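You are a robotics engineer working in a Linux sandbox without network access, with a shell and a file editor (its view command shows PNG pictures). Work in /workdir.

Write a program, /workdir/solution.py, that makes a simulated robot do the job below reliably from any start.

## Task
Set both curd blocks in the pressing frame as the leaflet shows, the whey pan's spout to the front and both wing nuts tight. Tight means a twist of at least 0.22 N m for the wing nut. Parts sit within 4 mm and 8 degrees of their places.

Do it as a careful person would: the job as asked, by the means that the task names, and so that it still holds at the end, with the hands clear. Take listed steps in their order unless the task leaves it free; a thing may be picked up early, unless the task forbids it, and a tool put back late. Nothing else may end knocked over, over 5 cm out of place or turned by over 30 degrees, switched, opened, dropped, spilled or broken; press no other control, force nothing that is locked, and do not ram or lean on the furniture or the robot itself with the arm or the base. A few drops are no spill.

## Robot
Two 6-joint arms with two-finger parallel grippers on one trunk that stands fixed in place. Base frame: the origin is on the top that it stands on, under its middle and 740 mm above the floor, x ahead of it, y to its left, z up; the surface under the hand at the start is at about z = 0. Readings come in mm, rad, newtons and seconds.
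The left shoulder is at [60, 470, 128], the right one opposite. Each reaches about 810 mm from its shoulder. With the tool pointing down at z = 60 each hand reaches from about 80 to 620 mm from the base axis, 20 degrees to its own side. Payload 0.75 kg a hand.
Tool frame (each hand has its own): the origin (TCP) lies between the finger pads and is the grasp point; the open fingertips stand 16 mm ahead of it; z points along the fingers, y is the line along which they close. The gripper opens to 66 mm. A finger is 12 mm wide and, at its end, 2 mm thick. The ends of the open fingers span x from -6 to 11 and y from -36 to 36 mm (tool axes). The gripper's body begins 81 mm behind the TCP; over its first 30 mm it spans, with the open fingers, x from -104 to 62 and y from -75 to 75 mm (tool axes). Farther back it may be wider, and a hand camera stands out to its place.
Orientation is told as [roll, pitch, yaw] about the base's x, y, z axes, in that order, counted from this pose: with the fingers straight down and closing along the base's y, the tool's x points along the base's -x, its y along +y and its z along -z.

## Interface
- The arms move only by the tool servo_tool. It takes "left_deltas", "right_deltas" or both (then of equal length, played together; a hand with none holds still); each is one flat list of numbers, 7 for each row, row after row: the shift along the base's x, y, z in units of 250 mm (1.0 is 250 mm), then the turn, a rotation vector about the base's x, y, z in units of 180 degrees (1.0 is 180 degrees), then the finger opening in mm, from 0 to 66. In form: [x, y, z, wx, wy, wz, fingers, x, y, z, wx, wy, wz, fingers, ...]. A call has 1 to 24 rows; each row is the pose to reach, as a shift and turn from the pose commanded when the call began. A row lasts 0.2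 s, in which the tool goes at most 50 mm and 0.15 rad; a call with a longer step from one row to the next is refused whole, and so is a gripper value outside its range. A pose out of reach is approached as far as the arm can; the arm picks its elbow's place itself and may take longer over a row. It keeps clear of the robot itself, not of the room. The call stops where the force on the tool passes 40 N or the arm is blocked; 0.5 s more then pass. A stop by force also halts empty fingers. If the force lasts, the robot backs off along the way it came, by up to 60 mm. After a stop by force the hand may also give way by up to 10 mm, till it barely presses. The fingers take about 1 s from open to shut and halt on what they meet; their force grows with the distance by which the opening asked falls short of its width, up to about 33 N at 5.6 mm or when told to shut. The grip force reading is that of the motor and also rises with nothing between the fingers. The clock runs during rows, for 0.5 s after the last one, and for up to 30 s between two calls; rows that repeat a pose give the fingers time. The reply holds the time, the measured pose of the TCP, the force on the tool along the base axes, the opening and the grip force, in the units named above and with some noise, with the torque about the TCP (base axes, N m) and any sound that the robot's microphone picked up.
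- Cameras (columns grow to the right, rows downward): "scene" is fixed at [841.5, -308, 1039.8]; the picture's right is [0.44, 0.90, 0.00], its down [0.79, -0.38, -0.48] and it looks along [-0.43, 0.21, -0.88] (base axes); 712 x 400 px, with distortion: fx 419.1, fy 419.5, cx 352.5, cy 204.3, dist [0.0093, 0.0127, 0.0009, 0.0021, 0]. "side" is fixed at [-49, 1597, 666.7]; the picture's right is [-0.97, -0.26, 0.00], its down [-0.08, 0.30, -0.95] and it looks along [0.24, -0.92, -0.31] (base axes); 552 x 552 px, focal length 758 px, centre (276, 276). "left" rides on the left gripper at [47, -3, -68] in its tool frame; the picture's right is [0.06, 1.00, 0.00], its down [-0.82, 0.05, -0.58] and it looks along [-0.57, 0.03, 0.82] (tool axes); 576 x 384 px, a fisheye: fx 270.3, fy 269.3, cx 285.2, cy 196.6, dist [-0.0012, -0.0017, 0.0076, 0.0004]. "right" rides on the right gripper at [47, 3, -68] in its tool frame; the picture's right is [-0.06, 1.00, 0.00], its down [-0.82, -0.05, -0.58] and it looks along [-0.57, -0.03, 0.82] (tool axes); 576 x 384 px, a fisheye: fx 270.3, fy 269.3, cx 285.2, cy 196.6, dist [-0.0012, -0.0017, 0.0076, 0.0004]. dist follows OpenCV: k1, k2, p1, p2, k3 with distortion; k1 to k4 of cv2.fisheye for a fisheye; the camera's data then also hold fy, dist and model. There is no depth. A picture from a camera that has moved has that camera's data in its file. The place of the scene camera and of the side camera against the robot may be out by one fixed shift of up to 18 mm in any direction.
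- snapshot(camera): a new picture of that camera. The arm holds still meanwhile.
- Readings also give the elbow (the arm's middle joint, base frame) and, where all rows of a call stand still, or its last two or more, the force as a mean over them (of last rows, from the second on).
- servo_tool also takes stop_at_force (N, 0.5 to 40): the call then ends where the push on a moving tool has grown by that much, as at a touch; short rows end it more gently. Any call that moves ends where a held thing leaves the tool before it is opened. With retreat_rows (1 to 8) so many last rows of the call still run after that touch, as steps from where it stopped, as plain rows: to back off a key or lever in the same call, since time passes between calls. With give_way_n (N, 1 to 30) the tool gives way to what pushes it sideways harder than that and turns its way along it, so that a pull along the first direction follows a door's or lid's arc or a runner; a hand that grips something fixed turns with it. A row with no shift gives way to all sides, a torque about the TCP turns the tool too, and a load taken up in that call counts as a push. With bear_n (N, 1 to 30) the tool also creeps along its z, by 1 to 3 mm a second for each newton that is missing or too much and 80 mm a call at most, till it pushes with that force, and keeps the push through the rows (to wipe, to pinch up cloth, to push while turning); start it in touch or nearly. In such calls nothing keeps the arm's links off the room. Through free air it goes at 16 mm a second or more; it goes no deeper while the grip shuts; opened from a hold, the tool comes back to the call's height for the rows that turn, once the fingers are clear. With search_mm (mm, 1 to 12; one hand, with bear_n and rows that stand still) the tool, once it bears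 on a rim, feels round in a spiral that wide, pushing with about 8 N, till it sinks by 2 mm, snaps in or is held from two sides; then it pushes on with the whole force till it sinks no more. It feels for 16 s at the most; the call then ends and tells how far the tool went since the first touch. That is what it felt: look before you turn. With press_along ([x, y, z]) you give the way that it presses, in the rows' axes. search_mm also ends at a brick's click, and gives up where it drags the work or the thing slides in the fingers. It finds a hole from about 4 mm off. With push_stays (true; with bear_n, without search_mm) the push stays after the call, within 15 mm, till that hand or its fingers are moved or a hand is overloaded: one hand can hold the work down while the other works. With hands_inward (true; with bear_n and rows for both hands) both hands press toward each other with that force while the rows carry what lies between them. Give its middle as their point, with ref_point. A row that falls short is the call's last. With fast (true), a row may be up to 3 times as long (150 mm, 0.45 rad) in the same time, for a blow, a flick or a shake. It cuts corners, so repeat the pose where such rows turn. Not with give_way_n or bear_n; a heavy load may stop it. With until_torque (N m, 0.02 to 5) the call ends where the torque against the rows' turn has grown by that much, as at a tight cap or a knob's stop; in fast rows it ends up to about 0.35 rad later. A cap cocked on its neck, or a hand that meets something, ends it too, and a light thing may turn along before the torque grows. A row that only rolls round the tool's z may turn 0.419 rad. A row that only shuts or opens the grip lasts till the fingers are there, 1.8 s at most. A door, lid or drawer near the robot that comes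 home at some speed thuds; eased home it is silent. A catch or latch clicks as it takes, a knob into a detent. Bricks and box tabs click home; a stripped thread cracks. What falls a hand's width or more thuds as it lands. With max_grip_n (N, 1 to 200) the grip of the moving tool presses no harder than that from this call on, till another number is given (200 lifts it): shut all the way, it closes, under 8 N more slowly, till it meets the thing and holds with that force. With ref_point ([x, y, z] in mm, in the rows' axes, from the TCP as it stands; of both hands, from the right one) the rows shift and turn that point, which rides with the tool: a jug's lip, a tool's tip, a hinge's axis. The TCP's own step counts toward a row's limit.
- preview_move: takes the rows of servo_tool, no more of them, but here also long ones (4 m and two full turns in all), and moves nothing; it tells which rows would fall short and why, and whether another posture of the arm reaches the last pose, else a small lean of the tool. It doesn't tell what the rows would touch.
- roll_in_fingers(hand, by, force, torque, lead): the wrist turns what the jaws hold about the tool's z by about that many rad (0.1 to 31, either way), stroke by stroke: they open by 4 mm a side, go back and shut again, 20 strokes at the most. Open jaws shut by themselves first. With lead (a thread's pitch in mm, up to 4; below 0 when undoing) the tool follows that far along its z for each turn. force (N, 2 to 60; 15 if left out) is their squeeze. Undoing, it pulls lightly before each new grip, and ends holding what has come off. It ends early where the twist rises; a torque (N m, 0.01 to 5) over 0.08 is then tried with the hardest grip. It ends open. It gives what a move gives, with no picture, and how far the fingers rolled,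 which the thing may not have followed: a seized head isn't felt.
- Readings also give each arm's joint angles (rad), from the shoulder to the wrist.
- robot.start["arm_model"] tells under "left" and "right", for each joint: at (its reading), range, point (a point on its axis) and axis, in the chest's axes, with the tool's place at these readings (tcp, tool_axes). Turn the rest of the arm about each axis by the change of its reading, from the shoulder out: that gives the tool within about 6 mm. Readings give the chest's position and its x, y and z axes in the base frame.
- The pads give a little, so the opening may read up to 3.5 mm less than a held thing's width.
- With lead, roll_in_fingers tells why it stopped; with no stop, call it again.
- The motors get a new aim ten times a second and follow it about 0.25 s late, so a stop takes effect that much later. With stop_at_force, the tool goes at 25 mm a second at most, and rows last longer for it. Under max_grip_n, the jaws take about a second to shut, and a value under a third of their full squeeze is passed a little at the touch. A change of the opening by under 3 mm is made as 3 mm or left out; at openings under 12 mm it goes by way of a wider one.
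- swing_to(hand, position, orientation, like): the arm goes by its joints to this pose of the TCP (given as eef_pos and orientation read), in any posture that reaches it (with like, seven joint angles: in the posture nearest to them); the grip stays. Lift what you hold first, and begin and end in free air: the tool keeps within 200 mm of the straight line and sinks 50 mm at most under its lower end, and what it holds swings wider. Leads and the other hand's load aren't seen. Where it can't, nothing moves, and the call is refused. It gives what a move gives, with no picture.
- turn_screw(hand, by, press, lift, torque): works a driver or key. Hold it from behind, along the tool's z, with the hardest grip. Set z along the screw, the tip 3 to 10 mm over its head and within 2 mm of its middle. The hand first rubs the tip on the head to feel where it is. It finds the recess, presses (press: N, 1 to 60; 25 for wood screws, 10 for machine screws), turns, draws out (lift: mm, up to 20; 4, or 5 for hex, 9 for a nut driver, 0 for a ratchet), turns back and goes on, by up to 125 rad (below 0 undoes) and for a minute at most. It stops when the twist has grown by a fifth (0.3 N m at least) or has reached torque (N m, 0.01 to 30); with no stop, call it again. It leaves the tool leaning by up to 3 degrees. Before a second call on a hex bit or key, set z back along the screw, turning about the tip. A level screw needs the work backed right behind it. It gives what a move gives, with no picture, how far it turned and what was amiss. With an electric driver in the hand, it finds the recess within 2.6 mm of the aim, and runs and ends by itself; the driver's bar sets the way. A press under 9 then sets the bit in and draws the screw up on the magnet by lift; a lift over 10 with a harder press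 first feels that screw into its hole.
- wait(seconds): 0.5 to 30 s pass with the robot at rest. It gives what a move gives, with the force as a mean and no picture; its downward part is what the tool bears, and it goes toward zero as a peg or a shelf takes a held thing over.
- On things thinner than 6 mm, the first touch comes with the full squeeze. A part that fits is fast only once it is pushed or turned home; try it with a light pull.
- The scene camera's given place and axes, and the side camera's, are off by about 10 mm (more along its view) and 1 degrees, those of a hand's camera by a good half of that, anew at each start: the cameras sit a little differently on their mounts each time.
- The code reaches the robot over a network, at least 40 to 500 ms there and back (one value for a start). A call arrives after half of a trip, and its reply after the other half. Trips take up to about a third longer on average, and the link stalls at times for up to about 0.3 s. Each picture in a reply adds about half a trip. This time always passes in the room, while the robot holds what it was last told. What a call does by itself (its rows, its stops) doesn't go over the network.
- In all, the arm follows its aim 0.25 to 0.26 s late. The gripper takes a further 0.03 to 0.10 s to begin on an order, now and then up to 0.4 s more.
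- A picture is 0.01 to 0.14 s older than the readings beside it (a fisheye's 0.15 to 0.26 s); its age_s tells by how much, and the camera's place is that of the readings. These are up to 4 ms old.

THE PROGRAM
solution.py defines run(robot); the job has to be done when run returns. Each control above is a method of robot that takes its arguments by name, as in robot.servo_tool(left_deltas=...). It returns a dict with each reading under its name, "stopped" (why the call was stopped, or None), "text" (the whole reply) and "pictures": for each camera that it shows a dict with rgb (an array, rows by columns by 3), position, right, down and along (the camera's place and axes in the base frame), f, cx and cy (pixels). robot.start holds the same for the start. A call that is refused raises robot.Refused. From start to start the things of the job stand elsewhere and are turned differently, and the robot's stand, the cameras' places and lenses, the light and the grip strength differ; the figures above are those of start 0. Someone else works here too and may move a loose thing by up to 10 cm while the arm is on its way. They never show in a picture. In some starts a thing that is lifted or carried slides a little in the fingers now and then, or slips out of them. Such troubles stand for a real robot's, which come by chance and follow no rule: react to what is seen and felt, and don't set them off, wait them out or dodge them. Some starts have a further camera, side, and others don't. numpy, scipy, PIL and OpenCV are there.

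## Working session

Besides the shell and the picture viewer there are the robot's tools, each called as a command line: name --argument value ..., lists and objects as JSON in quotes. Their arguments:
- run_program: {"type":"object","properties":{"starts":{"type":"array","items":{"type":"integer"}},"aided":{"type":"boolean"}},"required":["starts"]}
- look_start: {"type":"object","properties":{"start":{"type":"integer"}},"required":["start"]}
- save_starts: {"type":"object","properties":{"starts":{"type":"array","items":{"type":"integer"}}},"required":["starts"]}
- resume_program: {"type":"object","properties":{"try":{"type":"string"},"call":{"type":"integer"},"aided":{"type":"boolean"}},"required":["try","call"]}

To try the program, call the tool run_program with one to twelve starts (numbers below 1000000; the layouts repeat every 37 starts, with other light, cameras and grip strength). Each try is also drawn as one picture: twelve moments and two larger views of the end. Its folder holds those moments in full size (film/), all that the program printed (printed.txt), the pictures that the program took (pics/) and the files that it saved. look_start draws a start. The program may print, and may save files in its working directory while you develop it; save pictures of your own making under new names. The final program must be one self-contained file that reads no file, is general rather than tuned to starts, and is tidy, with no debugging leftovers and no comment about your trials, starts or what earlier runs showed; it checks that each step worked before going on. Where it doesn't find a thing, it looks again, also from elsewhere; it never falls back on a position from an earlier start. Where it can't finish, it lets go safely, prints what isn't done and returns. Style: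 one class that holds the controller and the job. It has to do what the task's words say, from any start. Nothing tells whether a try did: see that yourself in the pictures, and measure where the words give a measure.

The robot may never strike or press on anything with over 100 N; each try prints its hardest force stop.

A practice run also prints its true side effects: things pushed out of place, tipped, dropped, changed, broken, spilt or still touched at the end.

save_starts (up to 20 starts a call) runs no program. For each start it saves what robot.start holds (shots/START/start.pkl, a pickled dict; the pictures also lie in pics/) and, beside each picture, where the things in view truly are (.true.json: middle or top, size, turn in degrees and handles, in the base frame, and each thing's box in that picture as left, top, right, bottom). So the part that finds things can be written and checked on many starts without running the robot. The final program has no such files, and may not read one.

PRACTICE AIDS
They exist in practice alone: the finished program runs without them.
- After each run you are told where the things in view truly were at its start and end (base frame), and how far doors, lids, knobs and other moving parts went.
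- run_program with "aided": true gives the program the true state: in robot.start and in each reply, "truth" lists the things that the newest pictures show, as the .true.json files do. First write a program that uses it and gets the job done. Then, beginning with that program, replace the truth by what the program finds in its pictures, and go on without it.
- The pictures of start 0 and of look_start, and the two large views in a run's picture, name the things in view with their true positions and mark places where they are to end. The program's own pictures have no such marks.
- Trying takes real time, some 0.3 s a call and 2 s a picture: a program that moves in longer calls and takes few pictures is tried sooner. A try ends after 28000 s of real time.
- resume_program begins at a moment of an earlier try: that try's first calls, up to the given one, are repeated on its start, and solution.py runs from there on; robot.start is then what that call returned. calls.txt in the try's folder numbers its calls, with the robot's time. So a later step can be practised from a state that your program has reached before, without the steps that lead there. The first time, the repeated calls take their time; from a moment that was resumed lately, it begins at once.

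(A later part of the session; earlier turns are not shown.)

```bash
cd /workdir; cat src/3_sight.py
```

```text
# ---------------------------------------------------------------- the controller

JOINT_ERROR = np.array([0.02, 0.01, 0.01, 0.05, 0.04, 0.05])
JOINT_SLACK = np.array([0.0015, 0.0015, 0.0015, 0.004, 0.004, 0.004])
MOUNT_ERROR = np.array([3.5, 3.5, 6, 0.008, 0.008, 0.008])
ROW_UNITS = np.array([250, 250, 250, np.pi, np.pi, np.pi])

# Where a hand looks round from: azimuth and radius from its shoulder, and roll.
OUTLOOKS = ((0.45, 330, 0), (-0.2, 300, 0), (0.5, 170, 0), (1.3, 280, 0), (0.9, 360, 0))
MORE_OUTLOOKS = ((1.9, 170, 0), (0.65, 400, 0.6), (0.1, 400, -0.5), (-0.6, 190, 0),
                 (1.1, 170, -0.5))
TALLEST_PART = 68.0
PACES = (12, 36, 14)
APPROACH = 30.0
RELAY_COST = 1.5

# A nut is turned by its wings, with the fingers half open like a fork. They turn freely by
# FORK_PLAY from square across the wings, and the wrist turns up to STROKE_END either way.
FORK_OPENING, FORK_PLAY, STROKE_END = 28.0, 0.75, 2.3
FORK = shift(z=24) @ turn(Z_AXIS, ACROSS) @ DOWNWARD
PITCH = 1.5
TIGHT_TWIST = 0.5


class Slipped(Exception):
    """The held thing has left the fingers."""


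class Stuck(Exception):
    """The job cannot go on."""


class CurdPress:
    """Sees, plans, moves the arms and does the job."""

    def __init__(self, robot):
        self.robot = robot
        blocks = (slice(first, first + 6) for first in itertools.count(0, 6))
        self.things = [Record(kind=kind, shape=form, block=next(blocks), base=None, parent=None,
                              trust=-1, fallen=False, votes=0, failures=[])
                       for kind, form in SHAPES.items() for _ in range(form.count)]
        self.frame, self.leaflet, self.pan = self.things[:3]
        self.installed, self.tightened = [], []
        self.arms = [Record(kind='arm', side=side, offset=next(blocks), slack=next(blocks),
                            camera=Record(kind='camera', block=next(blocks)), joints=None,
                            table_colour=None, fingers=FULL_OPENING, load=None, calibrated=False,
                            adrift=True)
                     for side in SHOULDERS]
        size = next(blocks).start
        self.state, self.doubt = np.zeros(size), np.zeros((size, size))
        self.take_readings(robot.start)
        for arm in self.arms:
            picture = robot.start['pictures'][arm.side]
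            height, width = picture['rgb'].shape[:2]
            cells = np.stack(np.mgrid[:height:CELL, :width:CELL][::-1], -1) + (CELL - 1) / 2
            arm.rays = pixel_rays(picture, cells).reshape(-1, 3)
            arm.lit = np.linalg.norm(cells - (width / 2, height / 2), axis=2) < IMAGE_CIRCLE
            arm.mount = inverse(arm.reading) @ camera_frame(picture)
            axes = np.kron(np.eye(2), arm.mount[:3, :3])
            self.admit(arm.camera, arm.mount, arm, axes * MOUNT_ERROR)
            self.doubt[arm.offset, arm.offset] = np.diag(JOINT_ERROR ** 2)
            self.doubt[arm.slack, arm.slack] = np.diag(JOINT_SLACK ** 2)
            arm.aim, arm.leads = arm.reading, LEADS.copy()
            arm.lead_doubt = LEAD_DOUBT[:, None] ** 2 * np.eye(2)

    # ------------------------------------------------------------ the estimate

    def take_readings(self, reply):
        for arm in self.arms:
            joints = np.delete(reply[arm.side + '_joint angles'], 2) * JOINT_SIGNS[arm.side]
            if arm.joints is not None:
                self.loosen_arm(arm, np.abs(joints - arm.joints).sum())
            rotation = Rotation.from_euler('xyz', reply[arm.side + '_orientation']).as_matrix()
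            arm.reading = pose(reply[arm.side + '_eef_pos'], rotation) @ DOWNWARD
            arm.joints, arm.opening = joints, reply[arm.side + '_grip_width']
            arm.force = np.array(reply[arm.side + '_wrist_force'])
            arm.torque = np.array(reply[arm.side + '_torque'])

    def loosen_arm(self, arm, travel):
        """The play of the joints is forgotten as the arm moves."""
        kept = np.exp(-travel)
        self.state[arm.slack] *= kept
        self.doubt[arm.slack] *= kept
        self.doubt[:, arm.slack] *= kept
        self.doubt[arm.slack, arm.slack] += np.diag(JOINT_SLACK ** 2 * (1 - kept ** 2))

    def loosen_waist(self, arm):
        """Allows for an error of the arm's first joint, which would turn all that it has seen."""
        way = np.zeros(len(self.state))
        way[arm.offset.start] = JOINT_ERROR[0]
        for thing in self.known():
            lever = self.pose_of(thing)[:3, 3] - SHOULDERS[arm.side]
            way[thing.block] = np.r_[np.cross(Z_AXIS, lever), Z_AXIS] * JOINT_ERROR[0]
        self.doubt += np.outer(way, way)

    def admit(self, thing, base, parent, spread):
        """Starts the estimate of a thing anew, at the pose base in its parent's axes."""
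        thing.base, thing.parent = base, parent
        self.state[thing.block] = self.doubt[thing.block] = self.doubt[:, thing.block] = 0
        self.loosen(thing, spread)

    def loosen(self, thing, spread):
        """Adds doubt: six standard deviations, or a matrix with one likely change a column."""
        spread = np.diag(spread) if np.ndim(spread) == 1 else spread
        self.doubt[thing.block, thing.block] += spread @ spread.T

    def drift(self, thing, distance, angle):
        """Allows that the thing has slid and turned by about so much on what it rests on."""
        turns = thing.shape.period or toppled(thing.base)
        self.loosen(thing, (distance, distance, 0, 0, 0, angle if turns else 0))

    def hand_over(self, thing, parent):
        """From now on the thing rides with another parent; what is known of it is kept."""
        motion = self.influence(thing) - self.influence(parent)
        thing.base = inverse(self.pose_of(parent)) @ self.pose_of(thing)
        thing.parent, self.state[thing.block] = parent, 0
        change = np.eye(len(self.state))
        change[thing.block] = np.linalg.solve(self.influence(thing)[:, thing.block], motion)
        self.doubt = change @ self.doubt @ change.T

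    def known(self):
        return [thing for thing in self.things if thing.base is not None]

    def joint_errors(self, arm):
        return self.state[arm.offset] + self.state[arm.slack]

    def pose_of(self, item):
        """The true pose of a tool, a camera or a thing."""
        if item is None:
            return np.eye(4)
        if item.kind == 'arm':
            rest = inverse(chain(item.side, item.joints)[-1]) @ item.reading
            return chain(item.side, item.joints + self.joint_errors(item))[-1] @ rest
        return self.pose_of(item.parent) @ self.local_pose(item)

    def local_pose(self, thing):
        return nudged(thing.base, self.state[thing.block])

    def influence(self, item):
        """How each number of the state moves the item, as (motion at the origin, turn)."""
        result = np.zeros((6, len(self.state)))
        if item is not None and item.kind == 'arm':
            frames = chain(item.side, item.joints + self.joint_errors(item))
            result[:, item.offset] = result[:, item.slack] = joint_twists(frames)
        elif item is not None:
            result, parent = self.influence(item.parent), self.pose_of(item.parent)
            block = np.kron(np.eye(2), parent[:3, :3])
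            origin = carry(parent, self.local_pose(item)[:3, 3])
            block[:3, 3:] = cross_matrix(origin) @ block[3:, 3:]
            result[:, item.block] = block
        return result

    def other(self, arm):
        return self.arms[arm is self.arms[0]]

    def posture(self, arm):
        """The true joint angles."""
        return solve_joints(arm.side, arm.reading) + self.joint_errors(arm)

    def bodies(self, arm, without=None):
        """All that stands around this arm, as (shape, pose): the things, then the robot."""
        other = self.other(arm)
        links = chain(other.side, self.posture(other))
        return ([(thing.shape, self.pose_of(thing))
                 for thing in self.known() if thing is not without]
                + [(FINGERS[side], links[6] @ shift(y=side * other.opening / 2)) for side in SIDES]
                + [(PALM, links[6]), (LIMB, links[3]), (LIMB, links[1] @ shift(z=300)),
                   (FIXTURES, np.eye(4))])

    # ------------------------------------------------------------ sight

    def take_picture(self, arm):
        picture = self.robot.snapshot(camera=arm.side)['pictures'][arm.side]
        self.loosen_arm(arm, 0.03)
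        if arm.load and arm.load.kind == 'curd':
            arm.load.shape = squeezed_curd(arm.opening)
        shot = Record(arm=arm, lens=picture, image=picture['rgb'].astype(np.float32))
        self.mask_fingers(shot)
        features = colour_features(picture['rgb'])
        bare = self.free_cells(shot, 0)[0]
        if bare.sum() > 400 or arm.table_colour is None:
            arm.table_colour = np.median(features[CELL // 2::CELL, CELL // 2::CELL][bare], 0)
        shot.likely = likelihoods(features - arm.table_colour)
        shot.grey = unit(np.exp([arm.table_colour[1] + 0.1, 0, arm.table_colour[2] + 0.11]))
        return shot

    def cell_owners(self, shot, bodies):
        camera = self.pose_of(shot.arm.camera)
        owner = cast(camera[:3, 3], shot.arm.rays @ camera[:3, :3].T, bodies)[1]
        return owner.reshape(shot.arm.lit.shape)

    def free_cells(self, shot, height, without=None):
        """Which cells of the picture look onto the table past all that is known, and for each
        cell the place and the distance at which it meets this height."""
        taken = (self.cell_owners(shot, self.bodies(shot.arm, without)) >= 0).astype(np.uint8)
        camera = self.pose_of(shot.arm.camera)
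        rays = (shot.arm.rays @ camera[:3, :3].T).reshape(*taken.shape, 3)
        depth = (camera[2, 3] - height) / np.maximum(-rays[..., 2], 1e-3)
        spots = camera[:2, 3] + rays[..., :2] * depth[..., None]
        free = (shot.open & (cv2.dilate(taken, np.ones((3, 3))) == 0)
                & np.all((spots > TABLE_TOP[0]) & (spots < TABLE_TOP[1]), 2))
        return free, spots, depth

    def mask_fingers(self, shot):
        tool, half = self.pose_of(shot.arm), shot.arm.opening / 2
        fingers = [(FINGERS[side], tool @ shift(y=side * half)) for side in SIDES]
        free = (self.cell_owners(shot, fingers) < 0) & shot.arm.lit
        shot.open = cv2.erode(free.astype(np.uint8), np.ones((3, 3)), borderValue=0) > 0

    def trace(self, shot, item, samples):
        """An outline in the picture from rows of point, tangent and outward direction."""
        view = inverse(self.pose_of(shot.arm.camera)) @ self.pose_of(item)
        points = samples[:, :3]
        pixels, along, out = (project(shot.lens, carry(view, points + 0.1 * way))
                              for way in (0, samples[:, 3:6], samples[:, 6:9]))
        normals = unit(along - pixels)[:, ::-1] * (1, -1)
        normals *= np.sign(((out - pixels) * normals).sum(1))[:, None]
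        return Record(item=item, points=points, pixels=pixels, normals=normals,
                      inner=samples[:, 9].astype(int), outer=np.full(len(points), TABLE))

    @staticmethod
    def select(outline, keep):
        for name in ('points', 'pixels', 'normals', 'inner', 'outer'):
            setattr(outline, name, getattr(outline, name)[keep])

    def finger_outline(self, shot):
        rows = []
        for side, (first, last, outward, count) in itertools.product(SIDES, FINGER_EDGES):
            along = unit(np.subtract(last, first))
            out = unit(np.cross(along, np.subtract(first, shot.arm.mount[:3, 3]))) * outward
            for point in np.linspace(first, last, count + 2)[1:-1] + (0, shot.arm.opening / 2, 0):
                rows.append(np.r_[np.r_[point, along, out] * np.tile((1, side, 1), 3), BLACK])
        return self.trace(shot, shot.arm, np.array(rows))

    def outlines(self, shot, items):
        """The outlines that the items should show, each point with the materials beside it."""
        if not items or items[0] is shot.arm:
            return [self.finger_outline(shot) for _ in items]
        camera, result = self.pose_of(shot.arm.camera), []
        for thing in items:
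            eye = carry(inverse(self.pose_of(thing)), camera[:3, 3])
            spacing = max(np.linalg.norm(eye - thing.shape.middle), 70) * 4 / shot.lens['f']
            pieces = [(silhouette(solid, eye, spacing), solid.material)
                      for solid in thing.shape.solids if solid.material != OTHER]
            outline = self.trace(shot, thing, np.vstack(
                [np.c_[piece, np.full(len(piece), material)] for piece, material in pieces]))
            seen = in_view(shot, outline.pixels)
            outline.share = seen.mean()
            self.select(outline, seen)
            result.append(outline)
        where = np.vstack([o.pixels[:, None] + o.normals[:, None] * [[-2.2], [-.8], [.8], [2.2]]
                           for o in result])
        rays = pixel_rays(shot.lens, where).reshape(-1, 3) @ camera[:3, :3].T
        cuts = np.cumsum([len(outline.points) for outline in result])[:-1]
        materials, owners = (np.split(a.reshape(-1, 4), cuts)
                             for a in cast(camera[:3, 3], rays, self.bodies(shot.arm)))
        numbers = [id(thing) for thing in self.known()]
        for outline, material, owner in zip(result, materials, owners):
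            outline.outer = material[:, 3]
            self.select(outline, (owner[:, 1] == numbers.index(id(outline.item)))
                        & (material[:, 0] == outline.inner) & (material[:, 1] == outline.inner)
                        & (material[:, 2] == outline.outer) & (outline.outer != outline.inner)
                        & ~np.isin([outline.inner, outline.outer], (WHITE, CREAM)).all(0))
        return [outline for outline in result if len(outline.points) >= 6]

    def linearise(self, shot, outline):
        """The outline's pixels now, how they change with a relative twist, and its distances."""
        camera = self.pose_of(shot.arm.camera)
        world = carry(self.pose_of(outline.item), outline.points)
        local = carry(inverse(camera), world)
        pixels = project(shot.lens, local)
        slopes = (project(shot.lens, local[:, None] + 0.01 * camera[:3, :3]) - pixels[:, None])
        slopes = slopes.transpose(0, 2, 1) * 100
        slopes = np.concatenate([slopes, np.cross(world[:, None], slopes)], 2)
        return pixels, slopes, np.linalg.norm(local, axis=1)

    def sweep(self, shot, outlines, doubt):
        """Tries a grid along the three widest directions of doubt and moves the estimate to the
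        best fit. Gives the doubt that is left and that fit, or None if there is no need."""
        camera = self.influence(shot.arm.camera)
        outlines = [outline for outline in outlines if outline.item is not self.leaflet] or outlines
        slopes = np.vstack([self.linearise(shot, o)[1] @ (self.influence(o.item) - camera)
                            for o in outlines])
        columns = [np.concatenate([getattr(outline, name) for outline in outlines])
                   for name in ('pixels', 'normals', 'inner', 'outer')]
        pick = np.nonzero((columns[2] != SHINY) & (columns[3] != SHINY))[0]
        if len(pick) < 10:
            return None
        pick = pick[::len(pick) // 140 + 1]
        pixels, normals, inner, outer = (column[pick] for column in columns)
        slopes = slopes[pick].reshape(-1, len(self.state))
        variances, modes = np.linalg.eigh(slopes @ doubt @ slopes.T)
        peaks = np.linalg.norm(modes.reshape(len(pixels), 2, -1), axis=1).max(0)
        widths = np.sqrt(np.maximum(variances, 0)) * peaks
        top = np.argsort(-widths)[:3]
        if widths[top[0]] < 2.5:
            return None
        steps = np.maximum(widths[top] * 0.28, 3.5)
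        counts = np.rint(2.8 * widths[top] / steps)
        grid = np.array(list(itertools.product(*(np.arange(-n, n + 1) for n in counts)))) * steps
        grid = grid[np.linalg.norm(grid / (widths[top] + 0.1), axis=1) < 3.5]
        moved = (grid @ (modes[:, top] / peaks[top]).T).reshape(len(grid), -1, 2) + pixels
        score = 0
        for side in SIDES:
            where = moved + side * normals * (2.5 if side < 0 else 0.5 * steps[0] + 1)
            score = score + side * contrast(shot, outer, inner, where) / 4
        if outlines[0].item is not shot.arm:
            score = score * in_view(shot, moved)
        score = score.mean(1)
        best = np.argmax(score * (1 - 0.01 * ((grid / (widths[top] + 0.1)) ** 2).sum(1)))
        rows = (modes[:, top] * peaks[top]).T @ slopes
        gain = doubt @ rows.T / (widths[top] ** 2 + (0.5 * steps) ** 2)
        self.state = self.state + gain @ grid[best] * (1 + (0.5 * steps / widths[top]).min() ** 2)
        return doubt - gain @ rows @ doubt, score[best]

    def solve(self, shot, outlines, prior, tolerance):
        """One step of the Kalman update from matched edges; gives the doubt that is left."""
        camera = self.influence(shot.arm.camera)
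        information, pull = np.zeros_like(self.doubt), np.zeros_like(self.state)
        for outline in outlines:
            pixels, slopes, distances = self.linearise(shot, outline)
            miss = ((pixels - outline.found) * outline.normals).sum(1)
            across = (slopes * outline.normals[..., None]).sum(1)
            noise = np.hypot(0.6, 0.25 * shot.lens['f'] / distances)
            if outline.item is not shot.arm:
                noise = np.hypot(noise, outline.item.shape.ragged * across[:, 2])
            trust = np.clip((outline.score - 0.15) / 0.35, 0, 1)
            weight = trust / noise ** 2 / (1 + (miss / (noise * tolerance)) ** 2) ** 1.5
            weight[outline.inner == SHINY] *= 0.4
            sure = (outline.inner != SHINY) & (outline.outer != SHINY)
            outline.count = sure.sum()
            outline.support = trust[sure & (np.abs(miss) < 2.2 * noise)].sum() / max(sure.sum(), 1)
            # A whole outline may be shifted or swollen a little by light and blur.
            rows = np.c_[across, outline.normals, noise]
            square, slope = rows.T @ (rows * weight[:, None]), rows.T @ (weight * miss)
            shared = square[:6, 6:] @ np.linalg.inv(square[6:, 6:] + np.diag((12., 12., 4.)))
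            square, slope = square[:6, :6] - shared @ square[6:, :6], slope[:6] - shared @ slope[6:]
            motion = self.influence(outline.item) - camera
            information += motion.T @ square @ motion
            pull += motion.T @ (square @ motion @ (self.state - prior) - slope)
        doubt = np.linalg.solve(np.eye(len(prior)) + self.doubt @ information, self.doubt)
        self.state = prior + doubt @ pull
        return (doubt + doubt.T) / 2

    def fit(self, shot, items, least=0.4):
        """Fits the items to the picture, and keeps what those with enough support tell.
        Gives their outlines, each with its support."""
        prior, doubt = self.state.copy(), self.doubt
        outlines = self.outlines(shot, items)
        for _ in range(5):
            swept = self.sweep(shot, outlines, doubt) if outlines else None
            if swept is None:
                break
            doubt, outlines = swept[0], self.outlines(shot, items)
        for reach in (6, 3, 2):
            if reach < 6:
                outlines = self.outlines(shot, items)
            for outline in outlines:
                match_edges(shot, outline, reach)
            for tolerance in (reach * 0.8, reach * 0.6):
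                self.solve(shot, outlines, prior, tolerance)
        self.solve(shot, outlines, prior, 1.2)
        self.doubt = self.solve(shot, [o for o in outlines if o.support >= least], prior, 1.2)
        return outlines

    def sway(self, thing):
        """The ways in which a thing may have moved, one a column: by 1 mm, or tipping by as much.
        A thing that is held tips most easily about the fingers' pads."""
        frame = self.local_pose(thing)
        axes, pivot = frame[:3, :3].T * 0.025, carry(frame, thing.shape.middle)
        if thing.parent is not None and thing.parent.kind == 'arm':
            across = np.cross(Y_AXIS, frame[:3, 2])
            axes, pivot = [0.02 * Y_AXIS, 0.008 * across, 0.015 * frame[:3, 2]], PAD_MIDDLE
        spins = [np.r_[np.cross(axis, frame[:3, 3] - pivot), axis]
                 for axis in axes[:3 if thing.shape.period else 2]]
        return np.c_[np.eye(6)[:, :3], np.transpose(spins)]

    def fit_best(self, shot, cases, judge, enough):
        """Fits all things for each case, a handicap and a function that prepares the estimate,
        until judge() finds a fit good enough. Keeps the best."""
        best, before = None, (self.state, self.doubt, [thing.base for thing in self.things])

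        def restore(state, doubt, bases):
            self.state, self.doubt = state.copy(), doubt.copy()
            for thing, base in zip(self.things, bases):
                thing.base = base

        for handicap, prepare in cases:
            restore(*before)
            prepare()
            shot.seen = {id(outline.item): outline for outline in self.fit(shot, self.known())}
            score = judge() - handicap
            if best is None or score > best[0]:
                best = score, shot.seen, self.state, self.doubt, [t.base for t in self.things]
            if score > enough:
                break
        shot.seen = best[1]
        restore(*best[2:])

    def look(self, arm, watched=None, elsewhere=None):
        """Takes a picture and updates the estimate; shot.seen tells how well each thing fits.
        A watched thing may have been jolted, or, if the fit is much better, lie at the pose
        elsewhere. Otherwise, where nothing fits, the arm may be other than believed."""
        shot = self.take_picture(arm)
        for thing in self.known():
            if thing.kind in HANDLING:
                self.drift(thing, 0.1, 0.001)
            elif thing is self.leaflet:
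                self.loosen(thing, (3, 3, 1, 0.004, 0.004, 0.01))

        def jolt():
            if elsewhere is not None:
                self.admit(watched, elsewhere, watched.parent, np.zeros(6))
            self.loosen(watched, 4 * self.sway(watched))

        def unsettle():
            self.doubt[arm.offset, arm.offset] += np.diag(JOINT_ERROR / 2) ** 2

        def agreement():
            supports = [o.support for o in shot.seen.values() if o.count > 12 and o.item.trust > 0]
            return np.mean(supports) if len(supports) > 1 else 1.0

        if watched:
            cases = [(0, tuple), (0.15 if elsewhere is None else 0.3, jolt)]
            self.fit_best(shot, cases, lambda: self.support(shot, watched, 0.45), 0.92)
        else:
            self.fit_best(shot, [(0, tuple), (0.25, unsettle)], agreement, 0.5)
        for outline in shot.seen.values():
            thing = outline.item
            if thing.parent is None and outline.count > 12:
                if outline.support > 0.75:
                    thing.trust = min(thing.trust + 1, 3)
                elif outline.support < 0.5 and outline.share > 0.4:
                    thing.trust = max(thing.trust - (2 if outline.share > 0.8 else 1), 0)
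        if self.pan.parent is None and self.support(shot, self.pan) > 0.45:
            self.check_spout(shot)
        return shot

    def check_spout(self, shot):
        """Counts votes on which side of the pan shows its spout, and turns its model to suit."""
        pan, camera = self.pan, self.pose_of(shot.arm.camera)
        marks = np.array([(side * x, y, 2) for side in SIDES for x in (58, 64, 70) for y in (-4, 4)])
        points = carry(self.pose_of(pan), marks)
        pixels = project(shot.lens, carry(inverse(camera), points))
        clear = cast(camera[:3, 3], unit(points - camera[:3, 3]), self.bodies(shot.arm, pan))[1] < 0
        votes = -np.sign(marks[:, 0]) * contrast(shot, STEEL, TABLE, pixels)
        pan.votes += votes[clear & in_view(shot, pixels)].sum()
        if pan.votes < -3:
            pan.base, pan.votes = pan.base @ turn(Z_AXIS, np.pi), -pan.votes

    def shows_curd(self, shot, seat):
        """Whether a curd's top shows at this pose in a mould, brighter than the wall behind it."""
        view = inverse(self.pose_of(shot.arm.camera)) @ seat
        x, y, _ = -inverse(view)[:3, 3]
        angles = np.arctan2(y, x) + np.linspace(-1, 1, 9)
        way = np.c_[np.cos(angles), np.sin(angles), 0 * angles]
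        pixels = project(shot.lens, carry(view, np.array([10 * way + (0, 0, 46),
                                                          27 * way + (0, 0, 52)])))
        column, row = pixels[:, in_view(shot, pixels).all(0)].T.astype(int)
        light = np.log(shot.image[row, column].sum(2) + 1)
        return len(light) > 2 and np.median(light[:, 0] - light[:, 1]) > 0.1

    def calibrate_fingers(self, shot):
        """Finds where the camera sits on the hand from where the fingers show."""
        outlines = self.fit(shot, [shot.arm], 0.5)
        self.mask_fingers(shot)
        return outlines[0].support >= 0.5

    def blobs(self, shot, thing):
        """Patches of the thing's material that no other thing explains, as points on the table."""
        form = thing.shape
        own = shot.likely[form.solids[0].material]
        rivals = shot.likely[[TABLE, OTHER]].sum(0) + 0.15 * shot.likely[WOOD:SHINY].sum(0)
        chance = own / (own + rivals)
        chance = cv2.resize(chance, shot.open.shape[::-1], interpolation=cv2.INTER_AREA)
        free, spots, depth = self.free_cells(shot, form.solids[0].middle[2], thing)
        free &= (chance > 0.4) & (depth < 560 + form.size)
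        count, labels = cv2.connectedComponents(free.astype(np.uint8))
        areas = np.bincount(labels.ravel(), ((depth * CELL / shot.lens['f']) ** 2).ravel())
        return [spots[labels == label] for label in np.argsort(-areas)
                if label and 0.15 < areas[label] / form.size ** 2 < 14][:6]

    @staticmethod
    def guesses(thing, spots, rest):
        """Poses in which the thing could lie on a patch, toppled by the angle rest."""
        form, centred = thing.shape, shift(*-thing.shape.middle[:2])
        if rest:
            yaws, centred = np.arange(12 if rest < 3 else 1) * np.pi / 6, resting(thing.kind, rest)
        elif thing.kind == 'leaflet':
            yaws = [-0.3, 0, 0.3]
        elif form.size < 50 or not form.period:
            yaws = np.arange(0, form.period or 0.1, np.pi / 6)
        else:
            axis = np.linalg.eigh(np.cov(spots.T))[1][:, 0]
            yaws = np.arctan2(axis[1], axis[0]) + np.arange(0, form.period, np.pi / 2)
        return [shift(*spots.mean(0)) @ turn(Z_AXIS, yaw) @ centred for yaw in yaws]

    def try_patch(self, shot, thing, spots):
        """Takes the thing to lie on the patch if its outline fits there better than before."""
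        state, doubt, before = self.state.copy(), self.doubt.copy(), (thing.base, thing.parent)
        width, starts = max(0.25 * thing.shape.size, 0.5 * spots.std(0).max()), []

        def suppose(guess):
            self.state, self.doubt = state.copy(), doubt.copy()
            self.admit(thing, guess, None, (0, 0, 0.1, 0.002, 0.002, 0))
            self.drift(thing, width, 0.15)

        for rest in [0, *(TOPPLING[thing.kind].rests if thing.fallen else ())]:
            ranking = []
            for guess in self.guesses(thing, spots, rest):
                suppose(guess)
                outlines = self.outlines(shot, [thing])
                swept = self.sweep(shot, outlines, self.doubt) if outlines else None
                if swept is not None and swept[1] > 0.2:
                    ranking.append((swept[1], self.pose_of(thing)))
            starts += [guess for _, guess in sorted(ranking, key=lambda entry: -entry[0])[:3]]
        best, least = None, max(0.72, self.support(shot, thing) + (0.04 if thing.fallen else 0.15))
        share, count = (0.45, 60) if thing.kind in ('frame', 'leaflet') else (0.7, 12)
        for guess in starts:
            suppose(guess)
            for outline in self.fit(shot, [thing]):
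                if outline.share > share and outline.count > count and outline.support > least:
                    best, least = (outline, self.state, self.doubt, guess), outline.support
        if best is None:
            self.state, self.doubt, (thing.base, thing.parent) = state, doubt, before
            return False
        shot.seen[id(thing)], self.state, self.doubt, thing.base = best
        thing.trust, thing.votes = 1, 0
        return True

    @staticmethod
    def support(shot, thing, unseen=0.0):
        """What share of the thing's outline the picture bears out."""
        return shot.seen[id(thing)].support if id(thing) in shot.seen else unseen

    def discover(self, shot):
        """Seeks in the picture the things whose places are not known or not confirmed."""
        tried = set()
        for thing in sorted(self.things, key=lambda thing: thing.trust):
            doubted = thing.trust < 2 and self.support(shot, thing) < 0.7
            if thing.fallen and thing.parent is None and id(thing) in shot.seen:
                doubted = self.support(shot, thing) < 0.95
            if doubted and (thing.kind, thing.fallen) not in tried:
                patches = self.blobs(shot, thing)
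                if not any(self.try_patch(shot, thing, spots) for spots in patches):
                    tried.add((thing.kind, thing.fallen))
```

```bash
cd /workdir; cat src/4_motion.py src/5_plan.py
```

```text
    # ------------------------------------------------------------ motion

    def command(self, arm, aims, opening, **options):
        """Sends poses of the tool, one a row, and keeps track of what the motors are aimed at.
        Gives the reason if the move was stopped."""
        arm.fingers = opening
        for first in range(0, len(aims), 24):
            rows = [np.r_[difference(aim, arm.aim) / ROW_UNITS, opening]
                    for aim in aims[first:first + 24]]
            reply = self.robot.servo_tool(
                **{arm.side + '_deltas': np.concatenate(rows).tolist()}, **options)
            self.take_readings(reply)
            arm.aim = aims[first + len(rows) - 1]
            if 'now the measured' in reply['text']:
                arm.aim = arm.reading
            stopped = reply['stopped'] or 'out of reach' in reply['text'] and 'out of reach'
            arm.adrift = arm.adrift or bool(stopped)
            if arm.load and opening == 0 and (arm.opening < arm.least_width
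                                              or 'left the tool' in reply['text']):
                raise Slipped
            if stopped:
                return stopped
        return None

    def relax(self, arm):
        """Aims the motors where their joints rest without pulling against their friction.
        After a stop their aim is not known, and only a move to a given pose settles it."""
        joints = solve_joints(arm.side, arm.reading)
        joints += (joint_loads(arm.side, joints) * arm.leads)[:, 0]
        joints = np.clip(joints, *JOINT_RANGE.T)
        aim = chain(arm.side, joints)[6]
        if not arm.adrift:
            self.command(arm, [aim], arm.fingers)
            return
        angles = Rotation.from_matrix((aim @ DOWNWARD)[:3, :3]).as_euler('xyz')
        try:
            self.take_readings(self.robot.swing_to(
                hand=arm.side, position=aim[:3, 3].tolist(), orientation=angles.tolist(),
                like=np.insert(joints * JOINT_SIGNS[arm.side], 2, 0).tolist()))
            arm.aim, arm.adrift = aim, False
        except self.robot.Refused:
            pass

    def follow(self, arm, postures, hold=1, touching=False, **options):
        """Plays true postures, one a row, with each motor's aim leading by its joint's friction."""
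        if arm.adrift:
            self.relax(arm)
        targets = [posture - self.joint_errors(arm) for posture in postures]
        targets = [solve_joints(arm.side, arm.reading)] + targets + targets[-1:] * hold
        lead, aims = solve_joints(arm.side, arm.aim) - targets[0], [arm.aim]
        for before, after in zip(targets, targets[1:]):
            sag, friction = (joint_loads(arm.side, after) * arm.leads).T
            lead = np.clip(lead + 20 * (after - before), sag - friction, sag + friction)
            for target in [before] * (len(aims) == 1) + [after]:
                aims += steps_between(aims[-1], chain(arm.side, target + lead)[6], 48, 0.145)
        stopped = self.command(arm, aims[1:], arm.fingers, **options)
        if not stopped and not touching:
            way = (lead - sag) / friction
            self.learn_leads(arm, np.where(np.abs(way) > 0.9, np.sign(way), 0))
        return stopped

    @staticmethod
    def learn_leads(arm, ways):
        """Corrects the sag and friction of the joints that were last turning, by their ways."""
        reached = solve_joints(arm.side, arm.reading)
        leads, factors = solve_joints(arm.side, arm.aim) - reached, joint_loads(arm.side, reached)
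        for joint in np.nonzero(ways)[0]:
            row = factors[joint] * (1, ways[joint])
            doubt = arm.lead_doubt[joint] + np.diag(0.1 * LEAD_DOUBT[joint]) ** 2
            spread = row @ doubt @ row + LEAD_SCATTER[joint] ** 2
            bound = 3 * np.sqrt(spread)
            surprise = np.clip(leads[joint] - row @ arm.leads[joint], -bound, bound)
            arm.leads[joint] += doubt @ row * surprise / spread
            arm.leads[joint, 1] = max(arm.leads[joint, 1], 0.3 * LEADS[joint, 1])
            arm.lead_doubt[joint] = doubt - np.outer(doubt @ row, doubt @ row) / spread

    @staticmethod
    def paced(side, postures, pace):
        """Postures a row apart along a path, starting and ending gently; pace is in mm a row."""
        postures = np.vstack([np.linspace(a, b, int(np.abs(b - a).max() / 0.1) + 1, False)
                              for a, b in zip(postures, postures[1:])] + [postures[-1]])
        tools = [chain(side, posture)[-1] for posture in postures]
        steps = np.array([difference(b, a) for a, b in zip(tools, tools[1:])])
        rows = np.maximum(np.linalg.norm(steps[:, :3], axis=1) / pace,
                          np.linalg.norm(steps[:, 3:], axis=1) / 0.11)
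        rows = np.r_[0, np.cumsum(rows + 1e-6)]
        count = int(rows[-1]) + (3 if rows[-1] > 1 else 1)
        speeds = np.minimum(np.minimum(np.arange(count) + 1, count - np.arange(count)), 3)
        marks = np.cumsum(speeds) / speeds.sum() * rows[-1]
        return np.array([np.interp(marks, rows, angles) for angles in postures.T]).T

    def travel(self, arm, *legs, **options):
        """Moves along legs of (postures, pace), slowing down between them."""
        rows = [self.posture(arm)]
        for postures, pace in legs:
            if len(postures):
                rows += list(self.paced(arm.side, [rows[-1], *postures], pace))
        return self.follow(arm, rows[1:], **options) if rows[1:] else None

    def glide(self, arm, goal, pace=12, **options):
        """Moves the tool to a pose along a straight line."""
        tools = steps_between(self.pose_of(arm), goal, 15, 0.08)
        return self.travel(arm, ([solve_joints(arm.side, tool) for tool in tools], pace), **options)

    def roll(self, arm, angle, opening, step=0.39, **options):
        """Sets the fingers, then turns the last joint alone to this angle, by step a row."""
        change = angle - solve_joints(arm.side, arm.aim)[5]
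        count = int(abs(change) / step) + 1
        aims = [arm.aim @ turn(Z_AXIS, change * k / count) for k in range(count + 1)]
        size = min(int(3.1 / step), 24)
        for first in range(0, count + 1, size):
            if self.command(arm, aims[first:first + size], opening, **options):
                return True
        return False

    def set_fingers(self, arm, opening, **options):
        return self.command(arm, [arm.aim] * 2, opening, **options)

    @staticmethod
    def outlook(arm, azimuth, radius, roll, tilt=-0.2):
        """A pose of the tool over the table, with the azimuth counted toward the other arm."""
        inward = 1 if arm.side == 'right' else -1
        return (shift(*SHOULDERS[arm.side][:2]) @ turn(Z_AXIS, inward * azimuth)
                @ shift(radius, 0, 290) @ turn(Z_AXIS, inward * roll) @ turn(Y_AXIS, -tilt)
                @ DOWNWARD)

    # ------------------------------------------------------------ planning

    @staticmethod
    def room(side, posture, opening, around, enough, load=None, floor=0.0, factor=1.0):
        """How far the arm, and the points of its load, stay from the obstacles and the floor.
        The distance from the floor counts so many times."""
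        links = chain(side, posture)
        fingers = [FINGER_SKINS[s] + (0, s * opening / 2, 0) for s in SIDES]
        groups = [(carry(links[6], np.vstack(fingers + ([] if load is None else [load]))), 0),
                  (carry(links[6], PALM_SKIN), 6), (carry(links[3], FOREARM_SKIN), 20)]
        for points, allowance in groups:
            enough = min(enough, factor * (points[:, 2].min() - floor - allowance))
            enough = clearance(points, around, enough + allowance) - allowance
        return enough

    def load_points(self, arm):
        return arm.load and carry(self.local_pose(arm.load), SKINS[arm.load.kind])

    def route(self, arm, goal):
        """A free way to a posture: out of the tight spot, across above the loose things, and in.
        Gives these three legs."""
        around, load = obstacles(self.bodies(arm, arm.load)), self.load_points(arm)
        opening = max(arm.opening, arm.fingers)

        def room(posture, enough, floor=0.0):
            return self.room(arm.side, posture, opening, around, enough, load, floor)

        def free(first, last, margin):
            part, sweep = 0.0, np.abs(last - first) @ (700, 700, 500, 250, 250, 130) + 1
            while part < 1:
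                gap = room(first + (last - first) * part, margin + 50, TALLEST_PART)
                if gap < margin:
                    return False
                part += (gap - margin + 14) / sweep
            return True

        def exits(posture, margin):
            tool, need = chain(arm.side, posture)[6], min(0.7 * room(posture, 12) - 0.5, 7)
            inward = unit((SHOULDERS[arm.side] - tool[:3, 3]) * (1, 1, 0))

            def climb(steps, start, length):
                for up in range(0, 301, 15):
                    steps = steps + [nearest_posture(arm.side, shift(z=up) @ start)] * (up > 0)
                    if up and room(steps[-1], 8) < need:
                        return
                    if room(steps[-1], margin, TALLEST_PART) >= margin:
                        yield length + up, steps
                    for way in (inward, -X_AXIS) if not length and up in (15, 60) else ():
                        row = [nearest_posture(arm.side, shift(*way * step + Z_AXIS * up) @ tool)
                               for step in range(20, 121, 20)]
                        if all(room(step, 8) >= max(need, 6) for step in row):
                            aside = climb(steps + row, chain(arm.side, row[-1])[6], up + 150)
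                            yield from itertools.islice(aside, 0, 9, 4)

            return climb([posture], tool, 0)

        for margin in (22, 12):
            ends = [sorted(exits(end, margin), key=lambda way: way[0])
                    for end in (self.posture(arm), goal)]
            pairs = sorted(itertools.product(*(ways[:1] + ways[2::2] for ways in ends)),
                           key=lambda pair: pair[0][0] + pair[1][0])
            for (_, out), (_, back) in pairs:
                if free(out[-1], back[-1], margin):
                    return out[1:], back[-1:], back[-2::-1]
        return None

    def strain(self, arm, tool):
        """How awkward a pose of the tool is for the arm; infinite if it cannot be had."""
        joints = solve_joints(arm.side, tool) - self.joint_errors(arm)
        if not within_range(joints, 0.08):
            return np.inf
        return (2 * max(0.95 - joints[2], 0) + 3 * max(0.7 - joints[2], 0)
                + 2 * max(0.7 - joints[4], 0) + 0.3 * abs(joints[3]) + 0.04 * joints[5] ** 2)

    def stance(self, arm, thing, frame, grip, heights, around, limit):
        """The best turn of the thing, among those that look alike, for the hand to work at these
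        heights over its pose. Gives its cost and that turn, or None if it exceeds the limit."""
        options = []
        step = np.pi if toppled(frame) else thing.shape.period or np.pi / 12
        for angle in np.arange(0, 2 * np.pi - 0.01, step):
            tool = frame @ turn(Z_AXIS, angle) @ grip.tool
            options.append((self.strain(arm, shift(z=heights[-1]) @ tool), angle, tool))
        best = limit, None
        for cost, angle, tool in sorted(options, key=lambda option: option[0]):
            if cost >= best[0]:
                break
            gap = 14
            for height in heights:
                posture = solve_joints(arm.side, shift(z=height) @ tool)
                gap = self.room(arm.side, posture, grip.opening, around, gap, factor=4)
                if gap < 1.5 or cost + 0.012 * (14 - gap) ** 2 >= best[0]:
                    break
            else:
                best = cost + 0.012 * (14 - gap) ** 2, angle
        return best

    def surroundings(self, thing):
        return obstacles([(other.shape, self.pose_of(other)) for other in self.known()
                          if other is not thing] + [(FIXTURES, np.eye(4))])

    def plan_move(self, thing, source, seat, limit=5.0):
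        """The cheapest arm and grip that take the thing from a pose to a seat, or None.
        Those that have failed with this thing before cost more."""
        best, target, around = None, self.seat_pose(seat), self.surroundings(thing)
        grips = (RIGHTING_GRIPS if toppled(source) else GRIPS)[thing.kind]
        for grip, arm in itertools.product(grips, self.arms):
            base = grip.cost + min(1.2, sum(0.2 + 0.3 * (failed.grip is grip)
                                            for failed in thing.failures if failed.arm is arm))
            if grip.tilt > seat.tilt:
                continue
            cost, start = self.stance(arm, thing, source, grip, (0, 15, APPROACH), around,
                                      limit - base)
            if start is not None:
                more, end = self.stance(arm, thing, target, grip, (seat.drop, seat.entry + 15),
                                        around, limit - base - cost)
                if end is not None:
                    limit = base + cost + more
                    best = Record(thing=thing, arm=arm, grip=grip, start=start, end=end,
                                  seat=seat, cost=limit)
        return best

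    def seat_pose(self, seat):
        return self.pose_of(seat.on) @ seat.place

    def free_seats(self, thing, rest=0.0):
        """Places on the table, well apart, where the thing could be put down, its top leaning
        away from the robot by the angle rest; the roomiest and handiest first."""
        around, places, seats = self.surroundings(thing), [], []
        yaws = (-0.8, 0.8) if rest else np.arange(0, thing.shape.period or 0.1, np.pi / 4)
        for x, y, yaw in itertools.product(range(110, 480, 30), range(-330, 331, 30), yaws):
            place = shift(x, y) @ turn(Z_AXIS, yaw) @ resting(thing.kind, rest)
            gap = clearance(carry(place, SKINS[thing.kind]), around, 55)
            if gap > 22:
                places.append((0.01 * np.hypot(x - 210, 0.7 * y) - 0.03 * gap, place))
        for _, place in sorted(places, key=lambda entry: entry[0]):
            if all(np.linalg.norm(difference(place, seat.place) * (1, 1, 1, 0, 0, 80)) > 55
                   for seat in seats):
                seats.append(Record(on=None, place=place, entry=0, drop=0, play=8, tilt=1))
                yield seats[-1]

    def plan_relay(self, thing, seat, limit, rest=0.0):
        """A move to a free place from which the thing can be taken on to its seat, or None."""
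        best, kind = None, thing.kind
        for number, stop in enumerate(self.free_seats(thing, rest)):
            if rest:
                seat = Record(**vars(stop))
                seat.place = stop.place @ inverse(resting(kind, rest)) @ resting(kind, raised(rest))
            onward = Record(cost=0) if rest > 0 else self.plan_move(thing, stop.place, seat, limit)
            first = onward and self.plan_move(thing, self.pose_of(thing), stop, limit - onward.cost)
            if first:
                best, limit = first, first.cost + onward.cost
            if number > (5 if best else 25):
                break
        return best

    def plan(self, things, seat):
        """The next move toward having one of the things on the seat, or None. A toppled thing
        is stood up on the table, a quarter turn at a time, or first laid top toward the robot."""
        upright = [thing for thing in things if not toppled(self.pose_of(thing))]
        plans = [self.plan_move(thing, self.pose_of(thing), seat) for thing in upright]
        best = min(filter(None, plans), key=lambda plan: plan.cost, default=None)
        if best and best.cost < RELAY_COST + 0.6:
            return best
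        for thing in upright:
            relay = self.plan_relay(thing, seat, best.cost - RELAY_COST if best else 8.0)
            if relay:
                return relay
        for thing in things:
            angle = lean(self.pose_of(thing))
            if thing.kind in TOPPLING and toppled(self.pose_of(thing)):
                best = (best or self.plan_relay(thing, seat, 6.0, raised(angle))
                        or self.plan_relay(thing, seat, 8.0, -angle))
        return best
```

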